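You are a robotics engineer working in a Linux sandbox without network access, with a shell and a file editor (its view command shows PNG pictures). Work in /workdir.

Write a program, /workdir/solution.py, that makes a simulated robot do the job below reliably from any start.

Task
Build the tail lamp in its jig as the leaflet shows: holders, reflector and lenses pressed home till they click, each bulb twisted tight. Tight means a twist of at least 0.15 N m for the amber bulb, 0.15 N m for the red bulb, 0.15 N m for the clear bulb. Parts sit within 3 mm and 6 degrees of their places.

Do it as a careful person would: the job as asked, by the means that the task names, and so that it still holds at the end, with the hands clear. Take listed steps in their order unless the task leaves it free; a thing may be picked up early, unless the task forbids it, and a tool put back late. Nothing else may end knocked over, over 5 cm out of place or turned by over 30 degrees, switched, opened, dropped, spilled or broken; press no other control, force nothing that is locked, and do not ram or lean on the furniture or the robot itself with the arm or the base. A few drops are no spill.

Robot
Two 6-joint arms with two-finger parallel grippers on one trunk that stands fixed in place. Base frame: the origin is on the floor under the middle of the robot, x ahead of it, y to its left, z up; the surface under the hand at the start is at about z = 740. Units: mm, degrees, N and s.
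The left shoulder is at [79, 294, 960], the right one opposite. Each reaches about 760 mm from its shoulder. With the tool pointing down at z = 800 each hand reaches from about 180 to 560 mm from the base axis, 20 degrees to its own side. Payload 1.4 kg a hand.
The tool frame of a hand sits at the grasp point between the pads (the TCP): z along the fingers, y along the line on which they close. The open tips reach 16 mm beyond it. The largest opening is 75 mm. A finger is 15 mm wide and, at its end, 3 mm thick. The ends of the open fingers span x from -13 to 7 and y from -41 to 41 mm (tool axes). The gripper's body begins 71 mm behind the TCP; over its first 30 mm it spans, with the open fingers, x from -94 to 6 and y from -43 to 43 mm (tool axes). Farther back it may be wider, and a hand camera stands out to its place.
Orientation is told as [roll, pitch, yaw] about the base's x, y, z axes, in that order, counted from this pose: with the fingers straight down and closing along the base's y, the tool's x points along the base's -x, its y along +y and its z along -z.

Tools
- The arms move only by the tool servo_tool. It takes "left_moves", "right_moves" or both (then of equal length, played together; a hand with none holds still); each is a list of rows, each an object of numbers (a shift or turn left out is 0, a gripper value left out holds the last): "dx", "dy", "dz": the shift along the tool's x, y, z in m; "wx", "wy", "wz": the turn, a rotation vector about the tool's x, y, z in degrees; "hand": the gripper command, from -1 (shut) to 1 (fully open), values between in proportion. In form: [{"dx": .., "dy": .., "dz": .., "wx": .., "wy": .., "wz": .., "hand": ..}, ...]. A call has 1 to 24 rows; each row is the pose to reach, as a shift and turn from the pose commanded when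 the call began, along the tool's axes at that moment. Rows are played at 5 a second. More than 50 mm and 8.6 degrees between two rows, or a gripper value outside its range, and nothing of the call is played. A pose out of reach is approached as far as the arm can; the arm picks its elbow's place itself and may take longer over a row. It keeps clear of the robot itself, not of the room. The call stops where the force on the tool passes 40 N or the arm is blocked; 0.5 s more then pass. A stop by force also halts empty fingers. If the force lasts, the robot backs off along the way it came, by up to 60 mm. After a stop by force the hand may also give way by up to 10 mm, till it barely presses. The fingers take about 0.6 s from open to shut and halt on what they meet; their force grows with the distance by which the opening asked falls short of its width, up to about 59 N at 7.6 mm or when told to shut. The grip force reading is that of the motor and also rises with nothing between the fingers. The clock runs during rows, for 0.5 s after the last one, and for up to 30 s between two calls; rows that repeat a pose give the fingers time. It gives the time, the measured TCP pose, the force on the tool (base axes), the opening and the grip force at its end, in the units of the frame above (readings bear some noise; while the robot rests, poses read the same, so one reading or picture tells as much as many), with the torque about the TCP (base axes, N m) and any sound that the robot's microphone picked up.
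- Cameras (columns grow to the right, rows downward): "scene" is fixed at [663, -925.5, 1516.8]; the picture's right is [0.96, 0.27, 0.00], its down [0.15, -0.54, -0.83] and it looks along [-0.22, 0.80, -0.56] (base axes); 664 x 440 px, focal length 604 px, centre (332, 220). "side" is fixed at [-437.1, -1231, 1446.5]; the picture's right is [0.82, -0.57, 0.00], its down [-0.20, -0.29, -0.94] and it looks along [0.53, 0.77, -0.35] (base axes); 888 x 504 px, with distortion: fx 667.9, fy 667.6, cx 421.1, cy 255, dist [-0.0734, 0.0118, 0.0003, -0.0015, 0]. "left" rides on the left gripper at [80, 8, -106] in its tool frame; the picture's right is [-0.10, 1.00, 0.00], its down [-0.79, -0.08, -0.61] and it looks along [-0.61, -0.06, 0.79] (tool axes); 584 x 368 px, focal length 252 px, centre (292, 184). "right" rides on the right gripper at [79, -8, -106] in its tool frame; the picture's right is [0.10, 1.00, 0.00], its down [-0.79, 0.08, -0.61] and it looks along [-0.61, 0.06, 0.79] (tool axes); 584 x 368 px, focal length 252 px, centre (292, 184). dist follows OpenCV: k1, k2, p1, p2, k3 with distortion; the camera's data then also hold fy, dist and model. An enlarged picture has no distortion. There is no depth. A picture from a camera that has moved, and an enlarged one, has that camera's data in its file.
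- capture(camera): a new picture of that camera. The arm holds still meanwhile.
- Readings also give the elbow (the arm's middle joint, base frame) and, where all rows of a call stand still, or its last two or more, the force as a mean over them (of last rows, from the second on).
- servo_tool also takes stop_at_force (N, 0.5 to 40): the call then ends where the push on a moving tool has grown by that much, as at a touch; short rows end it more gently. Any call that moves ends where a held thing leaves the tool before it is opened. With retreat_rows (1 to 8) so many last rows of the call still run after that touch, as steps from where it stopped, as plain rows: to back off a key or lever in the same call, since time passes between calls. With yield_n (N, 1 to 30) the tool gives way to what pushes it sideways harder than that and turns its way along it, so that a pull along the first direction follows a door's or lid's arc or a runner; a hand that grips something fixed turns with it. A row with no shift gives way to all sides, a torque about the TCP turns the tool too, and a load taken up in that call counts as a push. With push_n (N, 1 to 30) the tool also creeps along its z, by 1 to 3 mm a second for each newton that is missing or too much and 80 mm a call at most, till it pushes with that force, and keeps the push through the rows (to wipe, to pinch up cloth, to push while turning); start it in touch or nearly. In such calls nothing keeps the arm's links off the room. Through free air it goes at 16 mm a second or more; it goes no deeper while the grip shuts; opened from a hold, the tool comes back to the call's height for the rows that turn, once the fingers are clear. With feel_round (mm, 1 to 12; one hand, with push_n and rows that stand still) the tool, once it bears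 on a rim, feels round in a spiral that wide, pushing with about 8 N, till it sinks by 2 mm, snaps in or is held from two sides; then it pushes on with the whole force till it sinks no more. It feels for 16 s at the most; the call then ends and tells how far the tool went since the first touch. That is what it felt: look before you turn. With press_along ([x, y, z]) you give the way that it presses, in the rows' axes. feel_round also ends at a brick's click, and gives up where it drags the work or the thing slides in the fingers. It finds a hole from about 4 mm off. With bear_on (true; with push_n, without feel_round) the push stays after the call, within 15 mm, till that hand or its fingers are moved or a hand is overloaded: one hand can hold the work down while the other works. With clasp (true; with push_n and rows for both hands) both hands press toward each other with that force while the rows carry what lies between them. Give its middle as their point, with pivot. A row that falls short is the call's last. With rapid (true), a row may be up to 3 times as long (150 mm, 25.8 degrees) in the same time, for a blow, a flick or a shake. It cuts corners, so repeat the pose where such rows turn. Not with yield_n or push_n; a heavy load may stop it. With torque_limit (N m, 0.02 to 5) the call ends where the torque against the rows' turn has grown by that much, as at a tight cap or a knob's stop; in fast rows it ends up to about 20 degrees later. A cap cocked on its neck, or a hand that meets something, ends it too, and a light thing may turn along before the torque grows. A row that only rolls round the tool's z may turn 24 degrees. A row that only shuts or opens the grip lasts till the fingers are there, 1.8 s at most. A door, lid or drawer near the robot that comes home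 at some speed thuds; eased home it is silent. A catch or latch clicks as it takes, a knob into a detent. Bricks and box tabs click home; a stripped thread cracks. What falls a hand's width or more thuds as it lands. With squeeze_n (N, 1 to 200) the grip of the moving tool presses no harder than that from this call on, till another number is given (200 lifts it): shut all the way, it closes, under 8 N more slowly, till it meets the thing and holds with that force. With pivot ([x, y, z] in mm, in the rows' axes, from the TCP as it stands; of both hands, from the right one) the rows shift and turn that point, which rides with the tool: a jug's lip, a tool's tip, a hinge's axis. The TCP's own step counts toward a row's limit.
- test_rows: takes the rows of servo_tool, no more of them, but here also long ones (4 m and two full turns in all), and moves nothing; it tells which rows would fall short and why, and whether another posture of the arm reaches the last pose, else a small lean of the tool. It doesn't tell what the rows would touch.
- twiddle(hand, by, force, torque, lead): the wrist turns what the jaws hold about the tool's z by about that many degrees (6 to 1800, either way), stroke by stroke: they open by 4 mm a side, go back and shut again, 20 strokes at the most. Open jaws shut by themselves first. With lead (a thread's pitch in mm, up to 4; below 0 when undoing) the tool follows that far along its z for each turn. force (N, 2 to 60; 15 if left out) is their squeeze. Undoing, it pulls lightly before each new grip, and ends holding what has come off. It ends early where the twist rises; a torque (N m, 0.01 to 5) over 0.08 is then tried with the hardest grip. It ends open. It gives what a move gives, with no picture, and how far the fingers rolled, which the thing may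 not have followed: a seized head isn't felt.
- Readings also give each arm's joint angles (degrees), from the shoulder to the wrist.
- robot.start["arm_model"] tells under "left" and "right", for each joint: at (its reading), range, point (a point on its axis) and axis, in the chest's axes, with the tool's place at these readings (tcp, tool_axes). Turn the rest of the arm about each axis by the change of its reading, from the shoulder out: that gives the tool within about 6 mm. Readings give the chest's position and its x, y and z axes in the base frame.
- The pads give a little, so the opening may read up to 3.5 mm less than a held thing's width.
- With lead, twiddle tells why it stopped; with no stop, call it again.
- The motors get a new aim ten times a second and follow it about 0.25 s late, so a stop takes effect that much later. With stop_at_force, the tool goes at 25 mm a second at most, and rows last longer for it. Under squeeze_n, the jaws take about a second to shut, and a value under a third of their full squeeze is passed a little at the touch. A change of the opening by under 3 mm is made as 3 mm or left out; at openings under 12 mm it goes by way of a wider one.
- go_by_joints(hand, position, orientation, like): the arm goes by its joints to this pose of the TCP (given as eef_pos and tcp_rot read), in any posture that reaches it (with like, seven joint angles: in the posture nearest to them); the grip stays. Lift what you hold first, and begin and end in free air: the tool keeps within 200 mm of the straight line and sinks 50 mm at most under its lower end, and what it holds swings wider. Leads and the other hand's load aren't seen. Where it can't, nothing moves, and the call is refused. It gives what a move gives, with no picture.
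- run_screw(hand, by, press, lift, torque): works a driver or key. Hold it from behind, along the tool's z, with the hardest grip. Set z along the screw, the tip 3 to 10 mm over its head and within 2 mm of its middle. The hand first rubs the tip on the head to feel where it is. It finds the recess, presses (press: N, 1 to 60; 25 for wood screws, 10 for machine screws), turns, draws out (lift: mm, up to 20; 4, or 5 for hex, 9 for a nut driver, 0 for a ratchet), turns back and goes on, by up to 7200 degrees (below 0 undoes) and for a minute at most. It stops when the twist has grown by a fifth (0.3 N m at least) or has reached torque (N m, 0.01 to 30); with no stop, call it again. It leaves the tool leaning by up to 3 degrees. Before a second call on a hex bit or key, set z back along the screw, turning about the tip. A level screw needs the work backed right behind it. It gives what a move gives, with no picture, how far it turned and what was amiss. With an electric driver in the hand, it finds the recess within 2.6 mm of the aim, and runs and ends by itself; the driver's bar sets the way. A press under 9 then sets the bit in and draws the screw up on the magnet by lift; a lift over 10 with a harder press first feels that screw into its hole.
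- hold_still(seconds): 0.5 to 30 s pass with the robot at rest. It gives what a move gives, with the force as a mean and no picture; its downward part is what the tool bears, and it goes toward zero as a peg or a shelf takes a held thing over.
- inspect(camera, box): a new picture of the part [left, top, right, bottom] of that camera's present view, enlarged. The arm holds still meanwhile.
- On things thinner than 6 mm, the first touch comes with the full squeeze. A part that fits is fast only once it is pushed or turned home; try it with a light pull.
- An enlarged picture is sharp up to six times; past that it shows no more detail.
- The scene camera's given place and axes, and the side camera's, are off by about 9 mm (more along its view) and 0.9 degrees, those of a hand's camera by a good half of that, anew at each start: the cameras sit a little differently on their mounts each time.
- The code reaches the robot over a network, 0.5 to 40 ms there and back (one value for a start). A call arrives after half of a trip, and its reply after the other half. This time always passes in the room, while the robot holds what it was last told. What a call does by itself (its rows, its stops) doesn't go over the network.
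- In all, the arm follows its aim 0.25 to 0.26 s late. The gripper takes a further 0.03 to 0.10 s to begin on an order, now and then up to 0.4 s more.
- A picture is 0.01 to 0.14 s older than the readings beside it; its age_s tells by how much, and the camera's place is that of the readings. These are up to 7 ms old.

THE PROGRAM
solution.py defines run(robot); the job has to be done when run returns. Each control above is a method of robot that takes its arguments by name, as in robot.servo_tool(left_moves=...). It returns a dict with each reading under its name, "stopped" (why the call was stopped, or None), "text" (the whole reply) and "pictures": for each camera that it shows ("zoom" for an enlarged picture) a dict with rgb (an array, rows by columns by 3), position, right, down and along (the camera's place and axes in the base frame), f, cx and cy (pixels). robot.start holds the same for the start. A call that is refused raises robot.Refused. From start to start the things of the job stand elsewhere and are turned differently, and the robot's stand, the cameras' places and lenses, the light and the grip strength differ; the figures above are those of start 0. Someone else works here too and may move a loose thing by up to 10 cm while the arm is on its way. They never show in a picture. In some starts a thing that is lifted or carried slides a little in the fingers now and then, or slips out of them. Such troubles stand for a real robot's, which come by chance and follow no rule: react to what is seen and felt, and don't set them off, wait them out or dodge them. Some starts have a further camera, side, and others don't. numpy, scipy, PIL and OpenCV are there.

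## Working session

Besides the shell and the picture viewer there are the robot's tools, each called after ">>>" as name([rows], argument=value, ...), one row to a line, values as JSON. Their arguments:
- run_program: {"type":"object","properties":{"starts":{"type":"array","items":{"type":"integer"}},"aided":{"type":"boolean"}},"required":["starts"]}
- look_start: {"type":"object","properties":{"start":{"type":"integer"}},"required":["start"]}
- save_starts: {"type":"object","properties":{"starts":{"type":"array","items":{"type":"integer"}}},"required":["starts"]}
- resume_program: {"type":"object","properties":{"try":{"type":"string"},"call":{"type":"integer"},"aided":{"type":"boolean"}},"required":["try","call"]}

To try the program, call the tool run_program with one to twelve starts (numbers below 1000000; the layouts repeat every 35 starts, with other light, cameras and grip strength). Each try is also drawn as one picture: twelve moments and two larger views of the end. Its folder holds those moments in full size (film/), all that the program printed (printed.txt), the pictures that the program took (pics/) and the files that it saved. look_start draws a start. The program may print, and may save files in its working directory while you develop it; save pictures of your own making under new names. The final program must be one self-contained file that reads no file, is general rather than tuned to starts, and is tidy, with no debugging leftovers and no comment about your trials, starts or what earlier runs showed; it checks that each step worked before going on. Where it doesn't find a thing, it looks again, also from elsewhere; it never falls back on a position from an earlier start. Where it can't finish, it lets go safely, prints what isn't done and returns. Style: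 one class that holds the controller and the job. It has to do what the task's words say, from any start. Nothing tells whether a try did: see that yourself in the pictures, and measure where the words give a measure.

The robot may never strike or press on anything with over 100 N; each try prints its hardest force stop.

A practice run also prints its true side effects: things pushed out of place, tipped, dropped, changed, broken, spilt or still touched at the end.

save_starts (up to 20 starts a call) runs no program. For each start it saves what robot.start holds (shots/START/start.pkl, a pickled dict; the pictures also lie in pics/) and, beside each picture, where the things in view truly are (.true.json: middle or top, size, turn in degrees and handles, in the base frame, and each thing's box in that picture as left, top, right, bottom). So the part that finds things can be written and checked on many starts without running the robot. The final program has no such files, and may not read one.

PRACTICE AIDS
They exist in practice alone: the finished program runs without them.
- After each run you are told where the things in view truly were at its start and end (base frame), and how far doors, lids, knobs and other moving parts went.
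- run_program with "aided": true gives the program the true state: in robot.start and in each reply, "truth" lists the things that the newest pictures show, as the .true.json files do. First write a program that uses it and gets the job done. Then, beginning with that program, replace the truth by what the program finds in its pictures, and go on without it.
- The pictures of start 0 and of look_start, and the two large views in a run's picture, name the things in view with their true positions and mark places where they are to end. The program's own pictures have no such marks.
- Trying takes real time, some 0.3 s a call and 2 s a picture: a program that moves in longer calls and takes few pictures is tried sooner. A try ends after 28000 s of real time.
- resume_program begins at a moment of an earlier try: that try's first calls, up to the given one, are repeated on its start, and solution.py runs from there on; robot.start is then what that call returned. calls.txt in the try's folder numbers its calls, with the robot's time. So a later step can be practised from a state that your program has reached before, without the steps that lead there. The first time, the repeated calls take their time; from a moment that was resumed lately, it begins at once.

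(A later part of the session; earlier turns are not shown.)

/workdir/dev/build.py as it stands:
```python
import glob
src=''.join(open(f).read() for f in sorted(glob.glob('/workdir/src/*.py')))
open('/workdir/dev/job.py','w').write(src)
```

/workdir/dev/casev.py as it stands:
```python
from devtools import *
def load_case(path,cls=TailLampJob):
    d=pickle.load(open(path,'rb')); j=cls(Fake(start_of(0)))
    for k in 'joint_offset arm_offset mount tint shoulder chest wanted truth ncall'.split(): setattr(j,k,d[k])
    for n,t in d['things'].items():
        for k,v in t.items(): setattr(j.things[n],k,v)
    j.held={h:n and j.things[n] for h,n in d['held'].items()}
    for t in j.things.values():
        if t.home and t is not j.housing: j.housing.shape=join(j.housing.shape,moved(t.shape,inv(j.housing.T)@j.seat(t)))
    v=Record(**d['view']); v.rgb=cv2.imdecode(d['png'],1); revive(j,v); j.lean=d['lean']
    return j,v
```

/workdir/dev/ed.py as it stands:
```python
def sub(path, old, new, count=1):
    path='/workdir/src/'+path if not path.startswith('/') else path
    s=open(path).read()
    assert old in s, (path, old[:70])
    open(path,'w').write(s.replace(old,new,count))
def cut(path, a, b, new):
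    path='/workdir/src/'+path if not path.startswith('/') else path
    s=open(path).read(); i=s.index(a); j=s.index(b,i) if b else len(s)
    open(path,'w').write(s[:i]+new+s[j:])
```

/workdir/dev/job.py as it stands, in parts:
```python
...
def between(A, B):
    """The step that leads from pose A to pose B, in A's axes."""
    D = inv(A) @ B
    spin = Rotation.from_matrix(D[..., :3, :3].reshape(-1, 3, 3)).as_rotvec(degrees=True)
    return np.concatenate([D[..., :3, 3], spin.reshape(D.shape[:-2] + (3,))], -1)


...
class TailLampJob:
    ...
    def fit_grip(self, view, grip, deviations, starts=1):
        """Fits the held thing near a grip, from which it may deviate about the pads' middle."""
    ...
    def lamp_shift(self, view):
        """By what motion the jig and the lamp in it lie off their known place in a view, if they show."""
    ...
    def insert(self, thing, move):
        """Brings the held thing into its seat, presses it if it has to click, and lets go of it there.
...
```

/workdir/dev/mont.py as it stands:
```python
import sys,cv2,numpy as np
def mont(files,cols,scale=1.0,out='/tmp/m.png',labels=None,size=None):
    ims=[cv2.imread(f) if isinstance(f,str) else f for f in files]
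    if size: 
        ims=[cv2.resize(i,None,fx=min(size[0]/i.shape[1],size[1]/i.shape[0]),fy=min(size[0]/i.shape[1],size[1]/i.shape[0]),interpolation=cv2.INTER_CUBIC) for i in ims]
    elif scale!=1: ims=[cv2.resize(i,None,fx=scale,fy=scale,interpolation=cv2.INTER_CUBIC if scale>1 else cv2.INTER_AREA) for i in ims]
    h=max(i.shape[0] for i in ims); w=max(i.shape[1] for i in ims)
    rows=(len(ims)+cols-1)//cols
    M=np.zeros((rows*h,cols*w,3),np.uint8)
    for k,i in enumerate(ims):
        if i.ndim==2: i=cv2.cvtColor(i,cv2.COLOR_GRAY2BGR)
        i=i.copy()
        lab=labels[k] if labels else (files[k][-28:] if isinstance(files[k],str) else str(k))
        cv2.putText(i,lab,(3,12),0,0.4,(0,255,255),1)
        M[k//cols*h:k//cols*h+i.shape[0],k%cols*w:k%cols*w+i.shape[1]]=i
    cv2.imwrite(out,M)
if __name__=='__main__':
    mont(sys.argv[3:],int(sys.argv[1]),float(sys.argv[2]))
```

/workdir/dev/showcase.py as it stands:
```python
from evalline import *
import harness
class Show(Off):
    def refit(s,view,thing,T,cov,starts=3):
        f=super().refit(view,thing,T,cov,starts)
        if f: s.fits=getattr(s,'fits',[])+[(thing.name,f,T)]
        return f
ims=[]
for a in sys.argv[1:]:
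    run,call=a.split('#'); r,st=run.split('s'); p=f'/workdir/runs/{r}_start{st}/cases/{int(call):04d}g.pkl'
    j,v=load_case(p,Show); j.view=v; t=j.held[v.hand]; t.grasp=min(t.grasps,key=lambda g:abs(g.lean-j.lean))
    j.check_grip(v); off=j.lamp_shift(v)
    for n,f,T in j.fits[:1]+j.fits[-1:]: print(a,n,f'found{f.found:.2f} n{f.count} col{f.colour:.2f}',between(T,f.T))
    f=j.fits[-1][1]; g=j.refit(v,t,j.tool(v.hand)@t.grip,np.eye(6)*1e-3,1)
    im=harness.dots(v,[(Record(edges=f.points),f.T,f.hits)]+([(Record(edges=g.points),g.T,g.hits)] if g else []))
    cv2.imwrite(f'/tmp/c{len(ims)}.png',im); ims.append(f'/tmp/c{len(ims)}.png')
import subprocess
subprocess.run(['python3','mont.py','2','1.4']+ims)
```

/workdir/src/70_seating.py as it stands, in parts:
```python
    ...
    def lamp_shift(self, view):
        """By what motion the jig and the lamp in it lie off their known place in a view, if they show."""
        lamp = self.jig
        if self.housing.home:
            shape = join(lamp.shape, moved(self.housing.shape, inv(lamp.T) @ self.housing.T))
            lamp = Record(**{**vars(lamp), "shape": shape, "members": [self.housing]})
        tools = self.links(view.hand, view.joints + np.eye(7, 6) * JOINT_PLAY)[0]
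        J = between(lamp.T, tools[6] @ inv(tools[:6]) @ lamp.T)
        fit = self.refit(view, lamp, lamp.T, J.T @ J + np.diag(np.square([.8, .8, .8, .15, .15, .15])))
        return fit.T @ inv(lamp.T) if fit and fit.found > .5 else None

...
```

```bash
cd /workdir/dev && cat > /tmp/z.py <<'E'
import sys; sys.path.insert(0,'/workdir/dev')
from evalline import *
import job
fe=job.fit_edges
def spy(view,shape,T,cov,reach,mask,start=None):
    f=fe(view,shape,T,cov,reach,mask,start)
    if f: print('   start',between(T,start),'->',between(T,f.T),f'found{f.found:.2f} merit{f.merit:.2f} n{f.count}')
    return f
job.fit_edges=spy
for a in sys.argv[1:]:
    run,call=a.split('#'); r,st=run.split('s'); p=f'/workdir/runs/{r}_start{st}/cases/{int(call):04d}g.pkl'
    j,v=load_case(p,Off); j.view=v; t=j.held[v.hand]; print(a)
    j.fit_grip(v,t.anchor,(1.2,.6,1.2,.4,2,.4),3)
    of=j.refit; j.refit=lambda v,t,T,c,starts=3: of(v,t,T,c,7)
    print(' lamp'); j.lamp_shift(v)
E
python3 /tmp/z.py 031s7#490 031s7#511 029s4#503 029s5#212 031s9#463 029s4#598
```

```text
031s7#490
   start [ 1.5 -0.   2.1  0.  -0.1  0. ] -> [ 4.  -0.4 -0.7  0.2  3.5 -0.1] found0.73 merit1.11 n159
   start [ 0.5 -0.4  0.9 -0.1  5.9  0. ] -> [ 4.1 -0.4 -0.8  0.2  3.5 -0.1] found0.72 merit1.08 n161
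   start [-0.5  0.4 -0.9  0.1 -5.9 -0. ] -> [-0.9  0.5  0.5  0.3 -9.2 -0.3] found0.87 merit1.24 n172
 lamp
   start [ 2.8 -1.5 -3.2  0.3 -0.6  0.9] -> [ 2.6 -0.4 -1.3 -0.4  0.7  0.2] found0.66 merit1.06 n436
   start [0. 0. 0. 0. 0. 0.] -> [-2.9  0.  -0.5 -0.3  1.2 -0. ] found0.68 merit1.23 n449
   start [ 4.3  1.1 -3.3  0.2 -0.9 -0.2] -> [ 2.7  0.4 -2.1 -0.4  0.3 -0.2] found0.58 merit1.02 n436
   start [ 2.2  0.6 -1.6  0.1 -0.4 -0.1] -> [ 2.1  0.1 -0.2 -0.5  1.4 -0.1] found0.77 merit1.02 n448
   start [ 4.1  1.5 -2.2 -0.3 -0.8 -1.2] -> [ 2.6  0.3 -1.5 -0.5  0.6 -0.1] found0.63 merit1.03 n441
   start [-1.5  1.3  1.2  0.3  0.3  0.1] -> [-0.9  0.4  0.8  0.2  0.7  0.3] found0.52 merit0.99 n448
   start [-5.1  2.1  4.1  0.5  1.   0.2] -> [-5.2  1.8  3.8  0.5  0.9  0.3] found0.39 merit0.72 n458
031s7#511
   start [ 1.2  0.1  1.1  0.  -6.1  0. ] -> [ 0.1 -0.2  1.9 -0.2 -5.1 -0. ] found0.90 merit1.62 n170
   start [-0.  0.  0. -0. -0.  0.] -> [ 0.1 -0.2  1.9 -0.2 -5.1 -0. ] found0.91 merit1.64 n171
   start [-1.2 -0.1 -1.1 -0.   6.1 -0. ] -> [-1.  -0.3 -0.9 -0.2  4.5 -0.1] found0.55 merit0.99 n172
 lamp
   start [ 3.5 -0.  -2.5 -0.  -0.7 -0.1] -> [ 1.9 -0.  -0.4 -0.6  1.4 -0. ] found0.80 merit1.11 n459
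   start [0. 0. 0. 0. 0. 0.] -> [-3.1 -0.1 -0.7 -0.5  1.1  0.1] found0.66 merit1.18 n465
   start [-2.6  1.1  1.9  0.2  0.5  0.1] -> [-3.   0.2  0.8  0.1  0.5  0.5] found0.47 merit0.92 n468
   start [-5.   1.4  3.6  0.3  1.   0.2] -> [-6.2  1.1  2.9  0.4  1.   0.3] found0.39 merit0.72 n472
   start [-0.9  0.1 -0.1  0.5  0.2  1.1] -> [-0.6  0.4  0.9  0.1  0.5  0.4] found0.52 merit1.01 n465
   start [-2.2 -0.5  1.5 -0.1  0.4  0.1] -> [-4.9 -0.2 -0.7 -0.4  1.1  0.1] found0.59 merit1.05 n473
   start [ 6.9  0.8 -4.7  0.1 -1.3 -0.3] -> [ 6.5  1.  -4.3 -0.3 -0.8 -0.6] found0.46 merit0.78 n443
029s4#503
   start [-1.1  0.  -0.7 -0.   0.2  0. ] -> [-0.3  0.5 -1.1 -0.1 -1.7 -0. ] found0.95 merit1.85 n168
   start [ 2.2 -0.   1.4  0.  -0.5 -0. ] -> [ 1.4  0.   2.  -0.   3.   0.1] found0.64 merit1.14 n148
   start [ 0.1  0.1 -1.5 -0.   5.5  0. ] -> [-1.8  0.4  0.8 -0.1  9.7 -0.1] found0.71 merit1.01 n160
 lamp
   start [ 3.9  0.3 -1.2  0.  -0.7 -0.1] -> [ 4.9  0.4 -1.2  0.1 -0.3 -0.1] found0.59 merit1.07 n247
   start [ 6.5  0.5 -2.   0.  -1.2 -0.1] -> [ 7.4  0.9 -2.6 -0.4 -1.3 -0.3] found0.67 merit1.17 n249
   start [-1.3 -0.1  0.4 -0.   0.2  0. ] -> [-1.7  0.8 -1.  -0.3 -0.2 -0.3] found0.51 merit0.91 n285
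   start [ 1.3  0.1 -0.4  0.  -0.2 -0. ] -> [ 2.   0.8 -1.5 -0.4 -0.5 -0.3] found0.53 merit1.01 n247
   start [ 9.1  0.6 -2.8  0.  -1.7 -0.2] -> [ 8.8  0.8 -2.2 -0.3 -1.  -0.3] found0.56 merit0.88 n258
   start [-3.9 -0.3  1.2 -0.   0.7  0.1] -> [-1.8  0.8 -1.1 -0.3 -0.2 -0.3] found0.49 merit0.87 n283
   start [ 5.   2.7  1.1  0.1 -0.8 -0.8] -> [ 5.2  1.3  1.5  0.5 -1.1 -0.1] found0.64 merit1.09 n244
029s5#212
   start [ 0.  0.  0. -0. -0. -0.] -> [0.7 0.4 0.  0.1 1.6 0. ] found0.87 merit1.70 n135
   start [ 1.2  2.  -0.7  0.2 -0.6  0. ] -> [0.7 0.4 0.1 0.1 1.7 0. ] found0.90 merit1.76 n135
   start [-2.9  0.2 -2.   0.   6.4  0. ] -> [ 0.5  0.4 -0.1  0.   1.6  0. ] found0.85 merit1.66 n139
 lamp
   start [ 2.8 -0.7  1.2 -0.2 -0.5 -0.1] -> [ 4.4 -0.6  0.6 -0.  -0.6 -0.3] found0.66 merit1.27 n630
   start [ 0.7 -1.   0.2 -0.2 -0.1 -0. ] -> [ 2.7 -0.6  0.4 -0.1 -0.9 -0.3] found0.58 merit1.13 n623
   start [ 5.1  0.4  2.3  0.1 -1.  -0.3] -> [ 3.9 -0.2  1.3  0.3 -0.3 -0.7] found0.49 merit0.91 n630
   start [ 6.   0.1 -0.8  0.3 -1.1 -2. ] -> [ 4.5 -0.6  0.5 -0.  -0.6 -0.3] found0.66 merit1.27 n620
   start [-1.2 -0.6 -0.6 -0.1  0.2  0.1] -> [-1.8 -0.6  0.3 -0.5 -0.7 -0.2] found0.49 merit0.79 n579
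   start [ 4.6 -1.1  2.  -0.3 -0.9 -0.2] -> [ 4.4 -0.6  0.6 -0.  -0.6 -0.3] found0.66 merit1.28 n631
   start [ 3.2  0.9  1.5  0.2 -0.6 -0.2] -> [ 4.3 -0.6  0.7  0.1 -0.5 -0.4] found0.65 merit1.26 n634
031s9#463
   start [-0.2  0.  -3.8  0.   0.2 -0. ] -> [-0.6 -0.2 -3.3 -0.4 -1.2 -0. ] found0.97 merit1.78 n133
   start [-0.1  0.  -1.3  0.   0.1 -0. ] -> [-0.6 -0.2 -3.3 -0.3 -1.2 -0. ] found0.97 merit1.78 n133
   start [ 0.1 -0.   1.3 -0.  -0.1  0. ] -> [-2.5 -0.2  1.6 -0.1  1.3 -0. ] found0.37 merit0.65 n134
 lamp
   start [ 0.3 -1.  -0.5 -0.2 -0.1  0. ] -> [-0.9 -1.1 -0.2 -0.5  0.9 -0.2] found0.73 merit1.33 n560
   start [-2.2 -1.4  1.8 -0.1  0.4  0.3] -> [-5.4 -1.1 -0.1 -0.5  0.7 -0.2] found0.70 merit1.21 n559
   start [ 2.7 -0.7 -2.9 -0.3 -0.5 -0.3] -> [ 3.6 -1.3 -0.7 -0.5  0.4 -0.1] found0.60 merit0.97 n575
   start [-1.6 -3.4  0.7 -0.6  0.3  0.3] -> [-3.2 -1.4  0.2 -0.7  0.6 -0.5] found0.58 merit1.07 n549
   start [-5.2  0.3  5.2  0.3  1.   0.6] -> [-3.8  0.8  4.7  0.2  0.7  0.1] found0.43 merit0.80 n536
   start [ 4.4 -2.1 -4.8 -0.6 -0.9 -0.4] -> [ 4.8 -2.4 -4.2 -0.9 -0.7  0.5] found0.40 merit0.59 n569
   start [-2.7  0.7  2.9  0.3  0.5  0.3] -> [-2.  -0.4  2.3  0.4 -0.1  0.3] found0.50 merit0.93 n557
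029s4#598
   start [ 0.6 -0.   1.2  0.  -0.6 -0. ] -> [ 3.  -1.3 -0.1  0.2 -1.7 -0.2] found0.73 merit1.30 n92
   start [ 3.6  0.  -1.3  0.  -6.1  0. ] -> [ 4.2 -1.2 -0.9  0.4 -4.4 -0.3] found0.71 merit1.21 n91
   start [-3.  -0.   2.5 -0.   5.5 -0. ] -> [ 2.8 -1.3 -0.1  0.  -1.6 -0.1] found0.69 merit1.25 n91
 lamp
   start [ 0.5  0.6  0.3  0.1 -0.1 -0. ] -> [ 1.4  1.1  0.3  0.  -0.4  0.5] found0.60 merit1.18 n188
   start [-3.2  0.7 -0.4  0.1  0.5  0.2] -> [ 0.5  0.4  0.8 -0.5 -1.4 -0. ] found0.85 merit1.46 n199
   start [-6.  -0.2  1.4 -0.1  1.   0.5] -> [ 0.5  0.4  0.8 -0.5 -1.4 -0. ] found0.84 merit1.44 n198
   start [-1.3  1.7 -0.9  0.3  0.2 -0. ] -> [ 0.5  0.4  0.8 -0.5 -1.4 -0. ] found0.85 merit1.45 n198
   start [ 3.4  0.6  0.5  0.2 -0.5 -0.2] -> [ 1.4  1.1  0.3  0.  -0.4  0.5] found0.58 merit1.15 n190
   start [ 2.3  1.5 -0.2  0.3 -0.4 -0.2] -> [ 2.   1.   0.5 -0.  -0.8  0.3] found0.63 merit1.23 n191
   start [ 3.1 -4.4 -3.5 -0.8 -0.4 -0.3] -> [ 4.2 -4.9 -3.3 -1.  -1.1 -0.5] found0.65 merit1.14 n208
```

```bash
cd /workdir/dev && python3 - <<'E'
from ed import *
sub('70_seating.py','np.diag(np.square([.8, .8, .8, .15, .15, .15])))','np.diag(np.square([1.3, 1.3, 1.3, .4, .4, .3])), 5)')
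E
python3 build.py; time OMP_NUM_THREADS=1 python3 evalline.py n
```

```text
none ['031_start3/cases/0763g']
holder 89 xy med 1.02 p90 2.05 max 3.6 z mean 0.5 sd 0.8 slid 0 cpu 0.10 0.17
    029s5#0199[-0.5  2.6  0.2]t-1 029s5#0202[-0.4  3.2  0.8]t-1 029s5#0207[0.4 2.8 0.5]t-1 029s5#0212[-0.1  3.6  0.6]t-1 031s3#0217[2.7 0.2 0.7]t-0
bulb 92 xy med 1.19 p90 2.59 max 128.6 z mean 0.1 sd 1.7 slid 3 cpu 0.10 0.35
    026s0#0371[5.  3.3 2.5]t29S 026s0#0374[6.1 3.5 1.9]t35S 029s0#0280[-0.   1.3 -0.3]t-16 029s2#0479[-0.5  0.1 -0.9]t-16 029s2#0585[-119.8  -46.8   14.9]t80 031s10#0347[ 2.6  0.2 -0.3]t0 031s2#0500[-3.7  0.1  0.6]t1 031s3#0340[ 2.9 -0.1 -0.3]t-1 031s9#0460[-0.4 -4.8  0.6]t-0 031s9#0463[-0.9 -5.1  0.4]t-1
reflector 46 xy med 1.11 p90 1.97 max 2.7 z mean 0.8 sd 1.0 slid 0 cpu 0.06 0.26
    029s4#0503[0.3 2.6 5.5]t1
lens 66 xy med 1.39 p90 2.65 max 7.5 z mean 0.7 sd 4.4 slid 2 cpu 0.08 0.25
    029s4#0591[0.  2.8 0.9]t1 029s4#0598[-0.  -3.7 -0.8]t-1 029s4#0609[-0.1 -2.7 -0.6]t0 029s6#0487[ 0.6 -3.  -1.1]t2 031s2#0683[-0.1  2.7  0.4]t2 031s3#0685[-0.6  7.5 -6.6]t23S 031s3#0723[ 2.3  1.3 -0.2]t0 031s3#0808[-0.2  3.5  0.5]t1 031s7#0590[ 0.1 -0.4 15. ]t0 031s7#0595[-0.5  0.5 16.9]t2 031s7#0602[ 0.4 -0.  17.8]t-2 031s7#0609[ 0.3 -1.  16.8]t-1 031s9#0576[-0.9  0.3  7.8]t37S
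real	2m0.618s
user	3m54.577s
sys	0m1.991s
```

```bash
cd /workdir/dev && OMP_NUM_THREADS=1 python3 showcase.py 031s9#463 031s2#500 029s4#598 031s3#808 029s4#503 029s0#280
```

```text
031s9#463 clear bulb found0.97 n133 col0.62 [-0.9 -0.2 -3.3 -0.5 -0.5 -0.1]
031s9#463 jig found0.73 n560 col0.00 [-1.1 -1.1 -0.2 -0.5  1.  -0.2]
031s2#500 clear bulb found0.78 n130 col0.49 [-0.6  0.3 -1.3  1.7 -0.9  0. ]
031s2#500 jig found0.64 n709 col0.79 [ 0.7  0.9 -1.8 -0.1  0.3  0.1]
029s4#598 clear lens found0.73 n92 col0.15 [ 3.  -1.3 -0.1  0.2 -1.7 -0.2]
029s4#598 jig found0.85 n196 col0.00 [ 0.5  0.4  0.8 -0.5 -1.4 -0. ]
031s3#808 clear lens found0.82 n178 col0.42 [ 0.1  2.3 -1.3  1.8 -0.1  0.5]
031s3#808 jig found0.85 n257 col0.00 [ 2.2  2.6 -1.6  0.2 -1.2  0.2]
029s4#503 reflector found0.95 n168 col0.95 [-0.3  0.5 -1.1 -0.1 -1.7 -0. ]
029s4#503 jig found0.67 n245 col0.63 [ 7.3  0.8 -2.6 -0.5 -1.3 -0.3]
029s0#280 amber bulb found0.84 n135 col0.83 [-2.9  0.7 -0.   0.5  0.8 -0.3]
029s0#280 jig found0.82 n465 col0.00 [-0.2 -0.2  0.8  0.2  0.7 -0.3]
```

View /tmp/m.png

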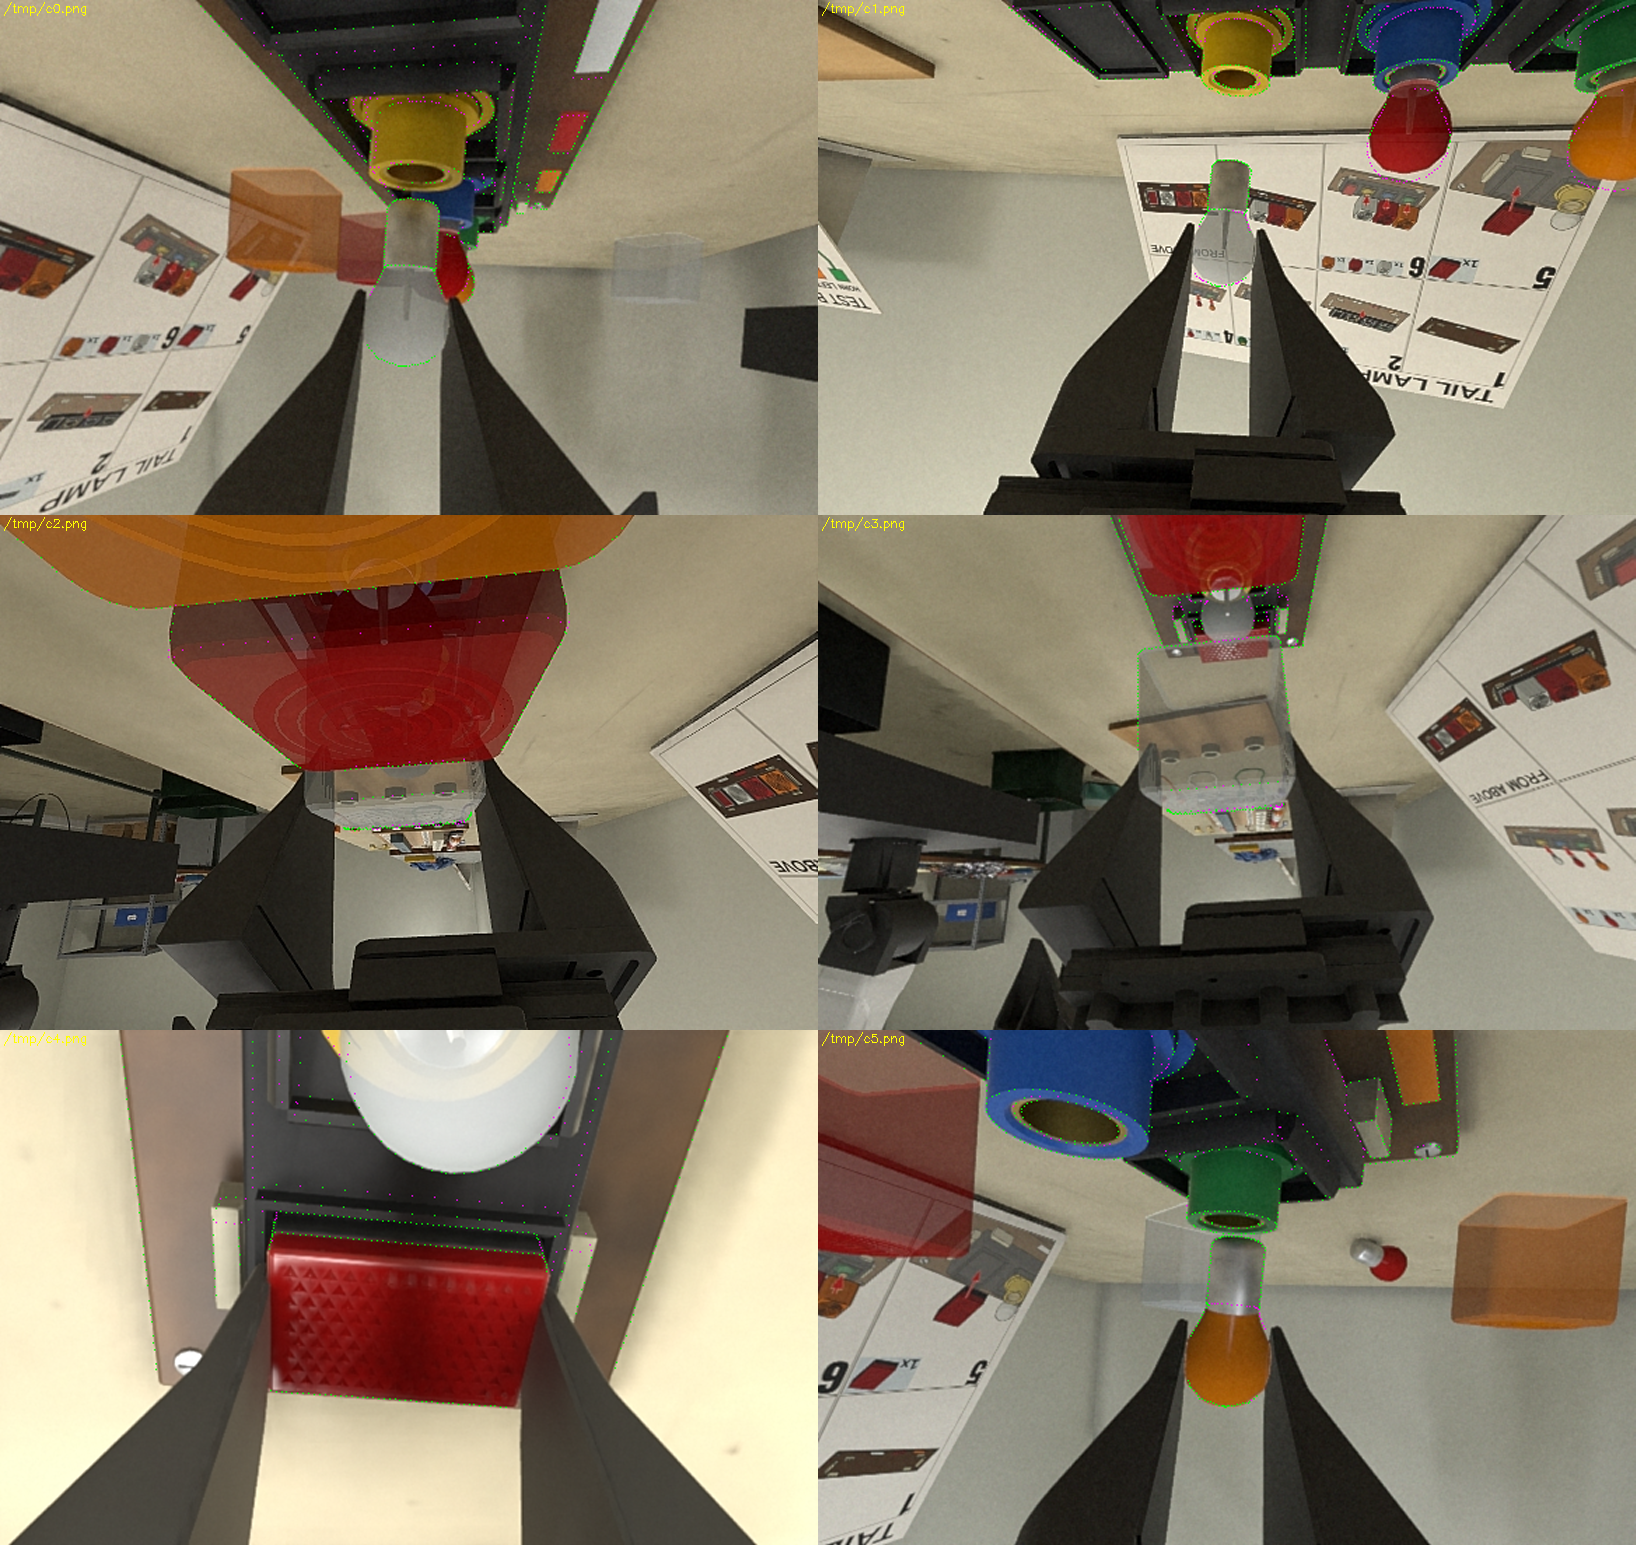

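```bash
cd /workdir/dev && sed -i 's/inv(j.housing.T)@j.seat(t)))/inv(j.housing.T)@shift(z=-THREAD*(t.kind=="bulb"))@j.seat(t)))/' casev.py && OMP_NUM_THREADS=1 python3 showcase.py 031s7#590 031s7#595 031s9#576 031s3#685; awk '/plan amber lens/{f=1} f{print}' ../runs/031_start7/log.txt | cut -c1-200 | head -70
```

```text
031s7#590 amber lens found0.46 n179 col0.61 [-1.3 -0.4 -0.1  0.   2.5  0.1]
031s7#590 jig found0.86 n391 col0.46 [-2.6  1.2 -0.3  0.1 -0.3  0. ]
031s7#595 amber lens found0.54 n174 col0.52 [-0.3 -0.3  1.4  0.1 -0.3  0.2]
031s7#595 jig found0.82 n392 col0.36 [ 0.   1.   0.   0.5 -0.4 -0.1]
031s9#576 amber lens found0.34 n194 col0.68 [ 0.6 -1.6 -2.  -2.7  0.2  0. ]
031s9#576 jig found0.82 n456 col0.47 [-1.2 -1.   0.9 -0.1 -0.6 -0. ]
031s3#685 red lens found0.80 n106 col0.75 [-1.5 -1.   4.3 -0.7  2.7  0.2]
031s3#685 jig found0.89 n270 col0.66 [ 4.5  2.6 -0.9  0.5 -0.9 -0. ]
 plan amber lens left lean-36 cost5.8 final=True skew0 to[498.6  92.5 808.9]
  #576 t596 r14  at[ 264.3 -329.   995.5] F[ 0.2 -0.5  0.3] M-0.01 w75.0 g0 
  #578 t599 l14  at[563.3 116.1 838.9] F[-2.   1.1 -0.6] M-0.02 w74.7 g0 
 accept amber lens True q1.00 at[606.4  97.7 767.2] tilt1 err[ 1.4  2.7 -0.8] ttilt0 #579
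= locate amber lens -> True #579 t599
 plan amber lens left lean-36 cost5.8 final=True skew0 to[498.6  92.5 808.9]
  #581 t601 l6  at[602.2  97.9 842. ] F[-2.6  2.1 -0.5] M-0.02 w74.7 g0 
 refit amber lens q0.97 found0.99 col0.98 n252 d[-1.2 -0.8 -0.7] rot[ 0.1 -1.1 -0.1] #582 true[605.0, 95.0, 768.0] tilt0 mine[605.2  96.9 766.5]
  #583 t603 l4 stop12 at[599.2  96.  813.4] F[-0.7  0.3  0.7] M-0.01 w66.7 g0 
  #584 t605 l7 stop10 at[599.8  95.7 784.3] F[-0.5  0.1  1.5] M0.04 w66.7 g0 
 lower left3.0 None
  #585 t606 l2 stop12 at[598.7  97.6 780.5] F[ 0.5 -0.3  0.2] M0.03 w66.7 g0 
  #586 t608 l1 sque30.0 at[599.   97.1 780.3] F[0.1 0.  7.3] M-0.02 w55.5 g27 
  #587 t609 l3  at[599.4  97.4 838.2] F[-0.6 -0.6 -1.5] M-0.01 w55.5 g26 
= pick amber lens -> True #587 t609
  #589 t614 l24  at[496.9  92.9 879.2] F[-0.7 -0.2 -0.2] M-0.03 w55.5 g26 
 refit amber lens q0.28 found0.46 col0.61 n179 d[-0.4  0.1 -0.2] rot[0.  2.5 0.1] #590 true[496.0, 84.0, 851.0] tilt3 mine[496.   86.2 865.2]
 refit jig q0.37 found0.82 col0.46 n653 d[ 1.3  2.8 -0.7] rot[ 0.1 -0.   0. ] #590 
 lineup amber lens est[-3.3 -2.2 72. ] tilt3 err[ 0.6  0.8 14.8] ttilt3 #590
  #591 t616 l2 stop12 at[500.3  96.5 878.4] F[-1.2 -0.3 -0.6] M0.01 w55.5 g27 
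  #592 t619 l6 stop12 at[499.5  95.2 821.8] F[-2.1  2.   6.2] M0.05 w55.5 g26 
  #593 t620 l2 stop12 at[499.9  94.6 821.1] F[-0.4  2.8 12.5] M-0.04 w55.5 g26 
  #594 t620 l1  at[500.4  95.2 825.3] F[ 0.  -0.8 -0.4] M0.0 w55.5 g27 
 refit amber lens q0.28 found0.54 col0.52 n174 d[-0.3  0.5  1.4] rot[ 0.1 -0.3  0.2] #595 true[500.0, 87.0, 797.0] tilt1 mine[500.   88.4 813.3]
 refit jig q0.27 found0.76 col0.36 n421 d[ 0.9  0.3 -0.1] rot[ 0.3 -0.3 -0.1] #595 
 lineup amber lens est[ 0.6  2.1 19.8] tilt3 err[-0.5  1.1 16.6] ttilt1 #595
  #596 t622 l3  at[501.4  96.1 879.3] F[-0.4  0.2  0.1] M-0.04 w55.5 g26 
  #597 t623 l2 stop12 at[498.6  93.2 880.3] F[-2.6  0.3 -0.4] M0.03 w55.5 g26 
  #598 t626 l6 stop12 at[499.5  92.6 823.1] F[-1.2  1.9  5.6] M-0.02 w55.5 g26 
  #599 t627 l2 stop12 at[500.   92.2 821.6] F[-2.9  3.9  9.4] M-0.01 w55.5 g26 
  #600 t628 l2 stop12 at[499.7  92.1 820.8] F[-2.3  5.9 15.5] M0.01 w55.2 g26 
  #601 t629 l1  at[500.   92.  825.1] F[-0.9  0.6 -2.2] M0.01 w55.5 g26 
 refit amber lens q0.25 found0.49 col0.52 n170 d[-0.4  0.5  2.2] rot[0.  0.4 0. ] #602 true[500.0, 85.0, 797.0] tilt3 mine[499.4  86.  813.5]
 refit jig q0.27 found0.76 col0.36 n434 d[ 0.2  0.4 -1. ] rot[ 0.2 -0.1 -0.2] #602 
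 lineup amber lens est[ 0.7 -0.5 20.8] tilt1 err[ 0.6  0.5 17.6] ttilt3 #602
  #603 t630 l3  at[501.5  92.2 872.1] F[ 0.  -0.3 -0.8] M0.02 w55.5 g27 
  #604 t631 l2 stop12 at[499.5  94.3 873.7] F[ 2.3 -0.2 -0.9] M0.01 w55.5 g27 
  #605 t632 l2 stop12 at[499.1  92.3 875.9] F[ 3.6 -0.6 -0.6] M-0.01 w55.5 g26 
  #606 t635 l6 stop12 at[499.2  91.  821.7] F[-0.3  3.  10.3] M0.0 w55.5 g26 
  #607 t636 l2 stop12 at[499.6  91.6 820.3] F[-1.4  5.8 17. ] M0.01 w55.5 g26 
  #608 t637 l1  at[500.   91.1 824.2] F[-0.3  1.1  1.9] M0.02 w55.5 g27 
 refit amber lens q0.27 found0.50 col0.55 n176 d[-0.4  0.5  0.7] rot[-0.1  1.5  0.1] #609 true[500.0, 84.0, 796.0] tilt2 mine[499.4  84.8 811.2]
 refit jig q0.26 found0.72 col0.36 n413 d[ 0.3  0.1 -1.2] rot[ 0.3 -0.2 -0.2] #609 
 lineup amber lens est[ 0.7 -1.3 18.8] tilt1 err[ 0.6 -0.3 16.6] ttilt2 #609
  #610 t639 l3  at[502.8  91.8 874.2] F[-0.1  0.5 -0.9] M0.0 w55.5 g27 
  #611 t640 l2 stop12 at[498.6  94.5 874.9] F[ 3.3 -1.4 -0.3] M0.03 w55.5 g26 
  #612 t640 l2 stop12 at[498.6  93.8 876.1] F[ 1.1 -0.1  0.1] M0.0 w55.5 g26 
  #613 t644 l6 stop12 at[498.8  92.5 822.4] F[-0.8  3.   6.8] M0.03 w55.5 g26 
  #614 t645 l2 stop12 at[499.1  92.3 821.1] F[-2.4  4.1 11.5] M0.06 w55.2 g27 
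  #615 t645 l1  at[500.4  91.9 825. ] F[ 0.   0.5 -1.1] M-0.02 w55.5 g26 
  #616 t646 l3  at[503.3  91.1 895.5] F[ 0.1 -0.6 -1.2] M0.03 w55.5 g26 
= insert amber lens -> False #616 t646
= install amber lens -> False #616 t646
 plan amber lens left lean-36 cost8.5 final=False skew0 to[355.    6.2 783.6]
  #618 t650 l10  at[354.8   5.7 839.8] F[-1.8  0.4 -0.3] M-0.02 w55.2 g26 
 refit amber lens q0.27 found0.39 col0.69 n176 d[-0.5  0.5  2.1] rot[-0.3  1.6 -0.4] #619 true[354.0, 2.0, 811.0] tilt4 mine[354.3   0.1 828.1]
  #620 t652 l5 stop12 at[356.9   4.  795.5] F[-1.4  1.2  3.8] M-0.03 w55.2 g26 
  #621 t653 l5 stop7 at[358.6  -1.9 795.9] F[ 0.6 -0.5 -0.2] M-0.02 w55.2 g26 stopped in row 3 (left hand): FORCE
  #622 t655 l6 stop7 at[358.8  -1.9 795.7] F[-0.2  0.7  3.2] M0.01 w55.2 g26 stopped in row 3 (left hand): FORCE
 lower left19.0 amber lens
  #623 t656 l3  at[360.9  -2.8 853.6] F[ 0.  -0.4 -1.1] M-0.04 w55.2 g26 
= set_down amber lens -> None #623 t656
 plan amber lens left lean-36 cost8.5 final=False skew0 to[355.  -53.8 783.6]
  #625 t658 l4  at[353.3 -51.8 840.1] F[-1.   0.6 -1. ] M0.0 w55.2 g26 
 refit amber lens q0.26 found0.38 col0.68 n177 d[-0.5  0.8  1.8] rot[-0.3  2.  -0.1] #626 true[351.0, -56.0, 811.0] tilt5 mine[352.6 -57.5 827.8]
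  #627 t660 l5 stop12 at[356.6 -56.6 796.8] F[-1.2  1.7  2.2] M0.01 w55.2 g26 
  #628 t662 l5 stop7 at[358.6 -64.2 796.2] F[-1.3  1.2  2.5] M-0.02 w55.2 g26 stopped in row 4 (left hand): FORCE
  #629 t663 l6 stop7 at[358.5 -64.5 796.1] F[0.3 0.4 3.1] M0.03 w55.2 g26 stopped in row 3 (left hand): FORCE
 lower left19.1 amber lens
  #630 t664 l3  at[360.  -65.6 856. ] F[ 0.1 -0.6 -0.6] M-0.02 w55.2 g27 
```

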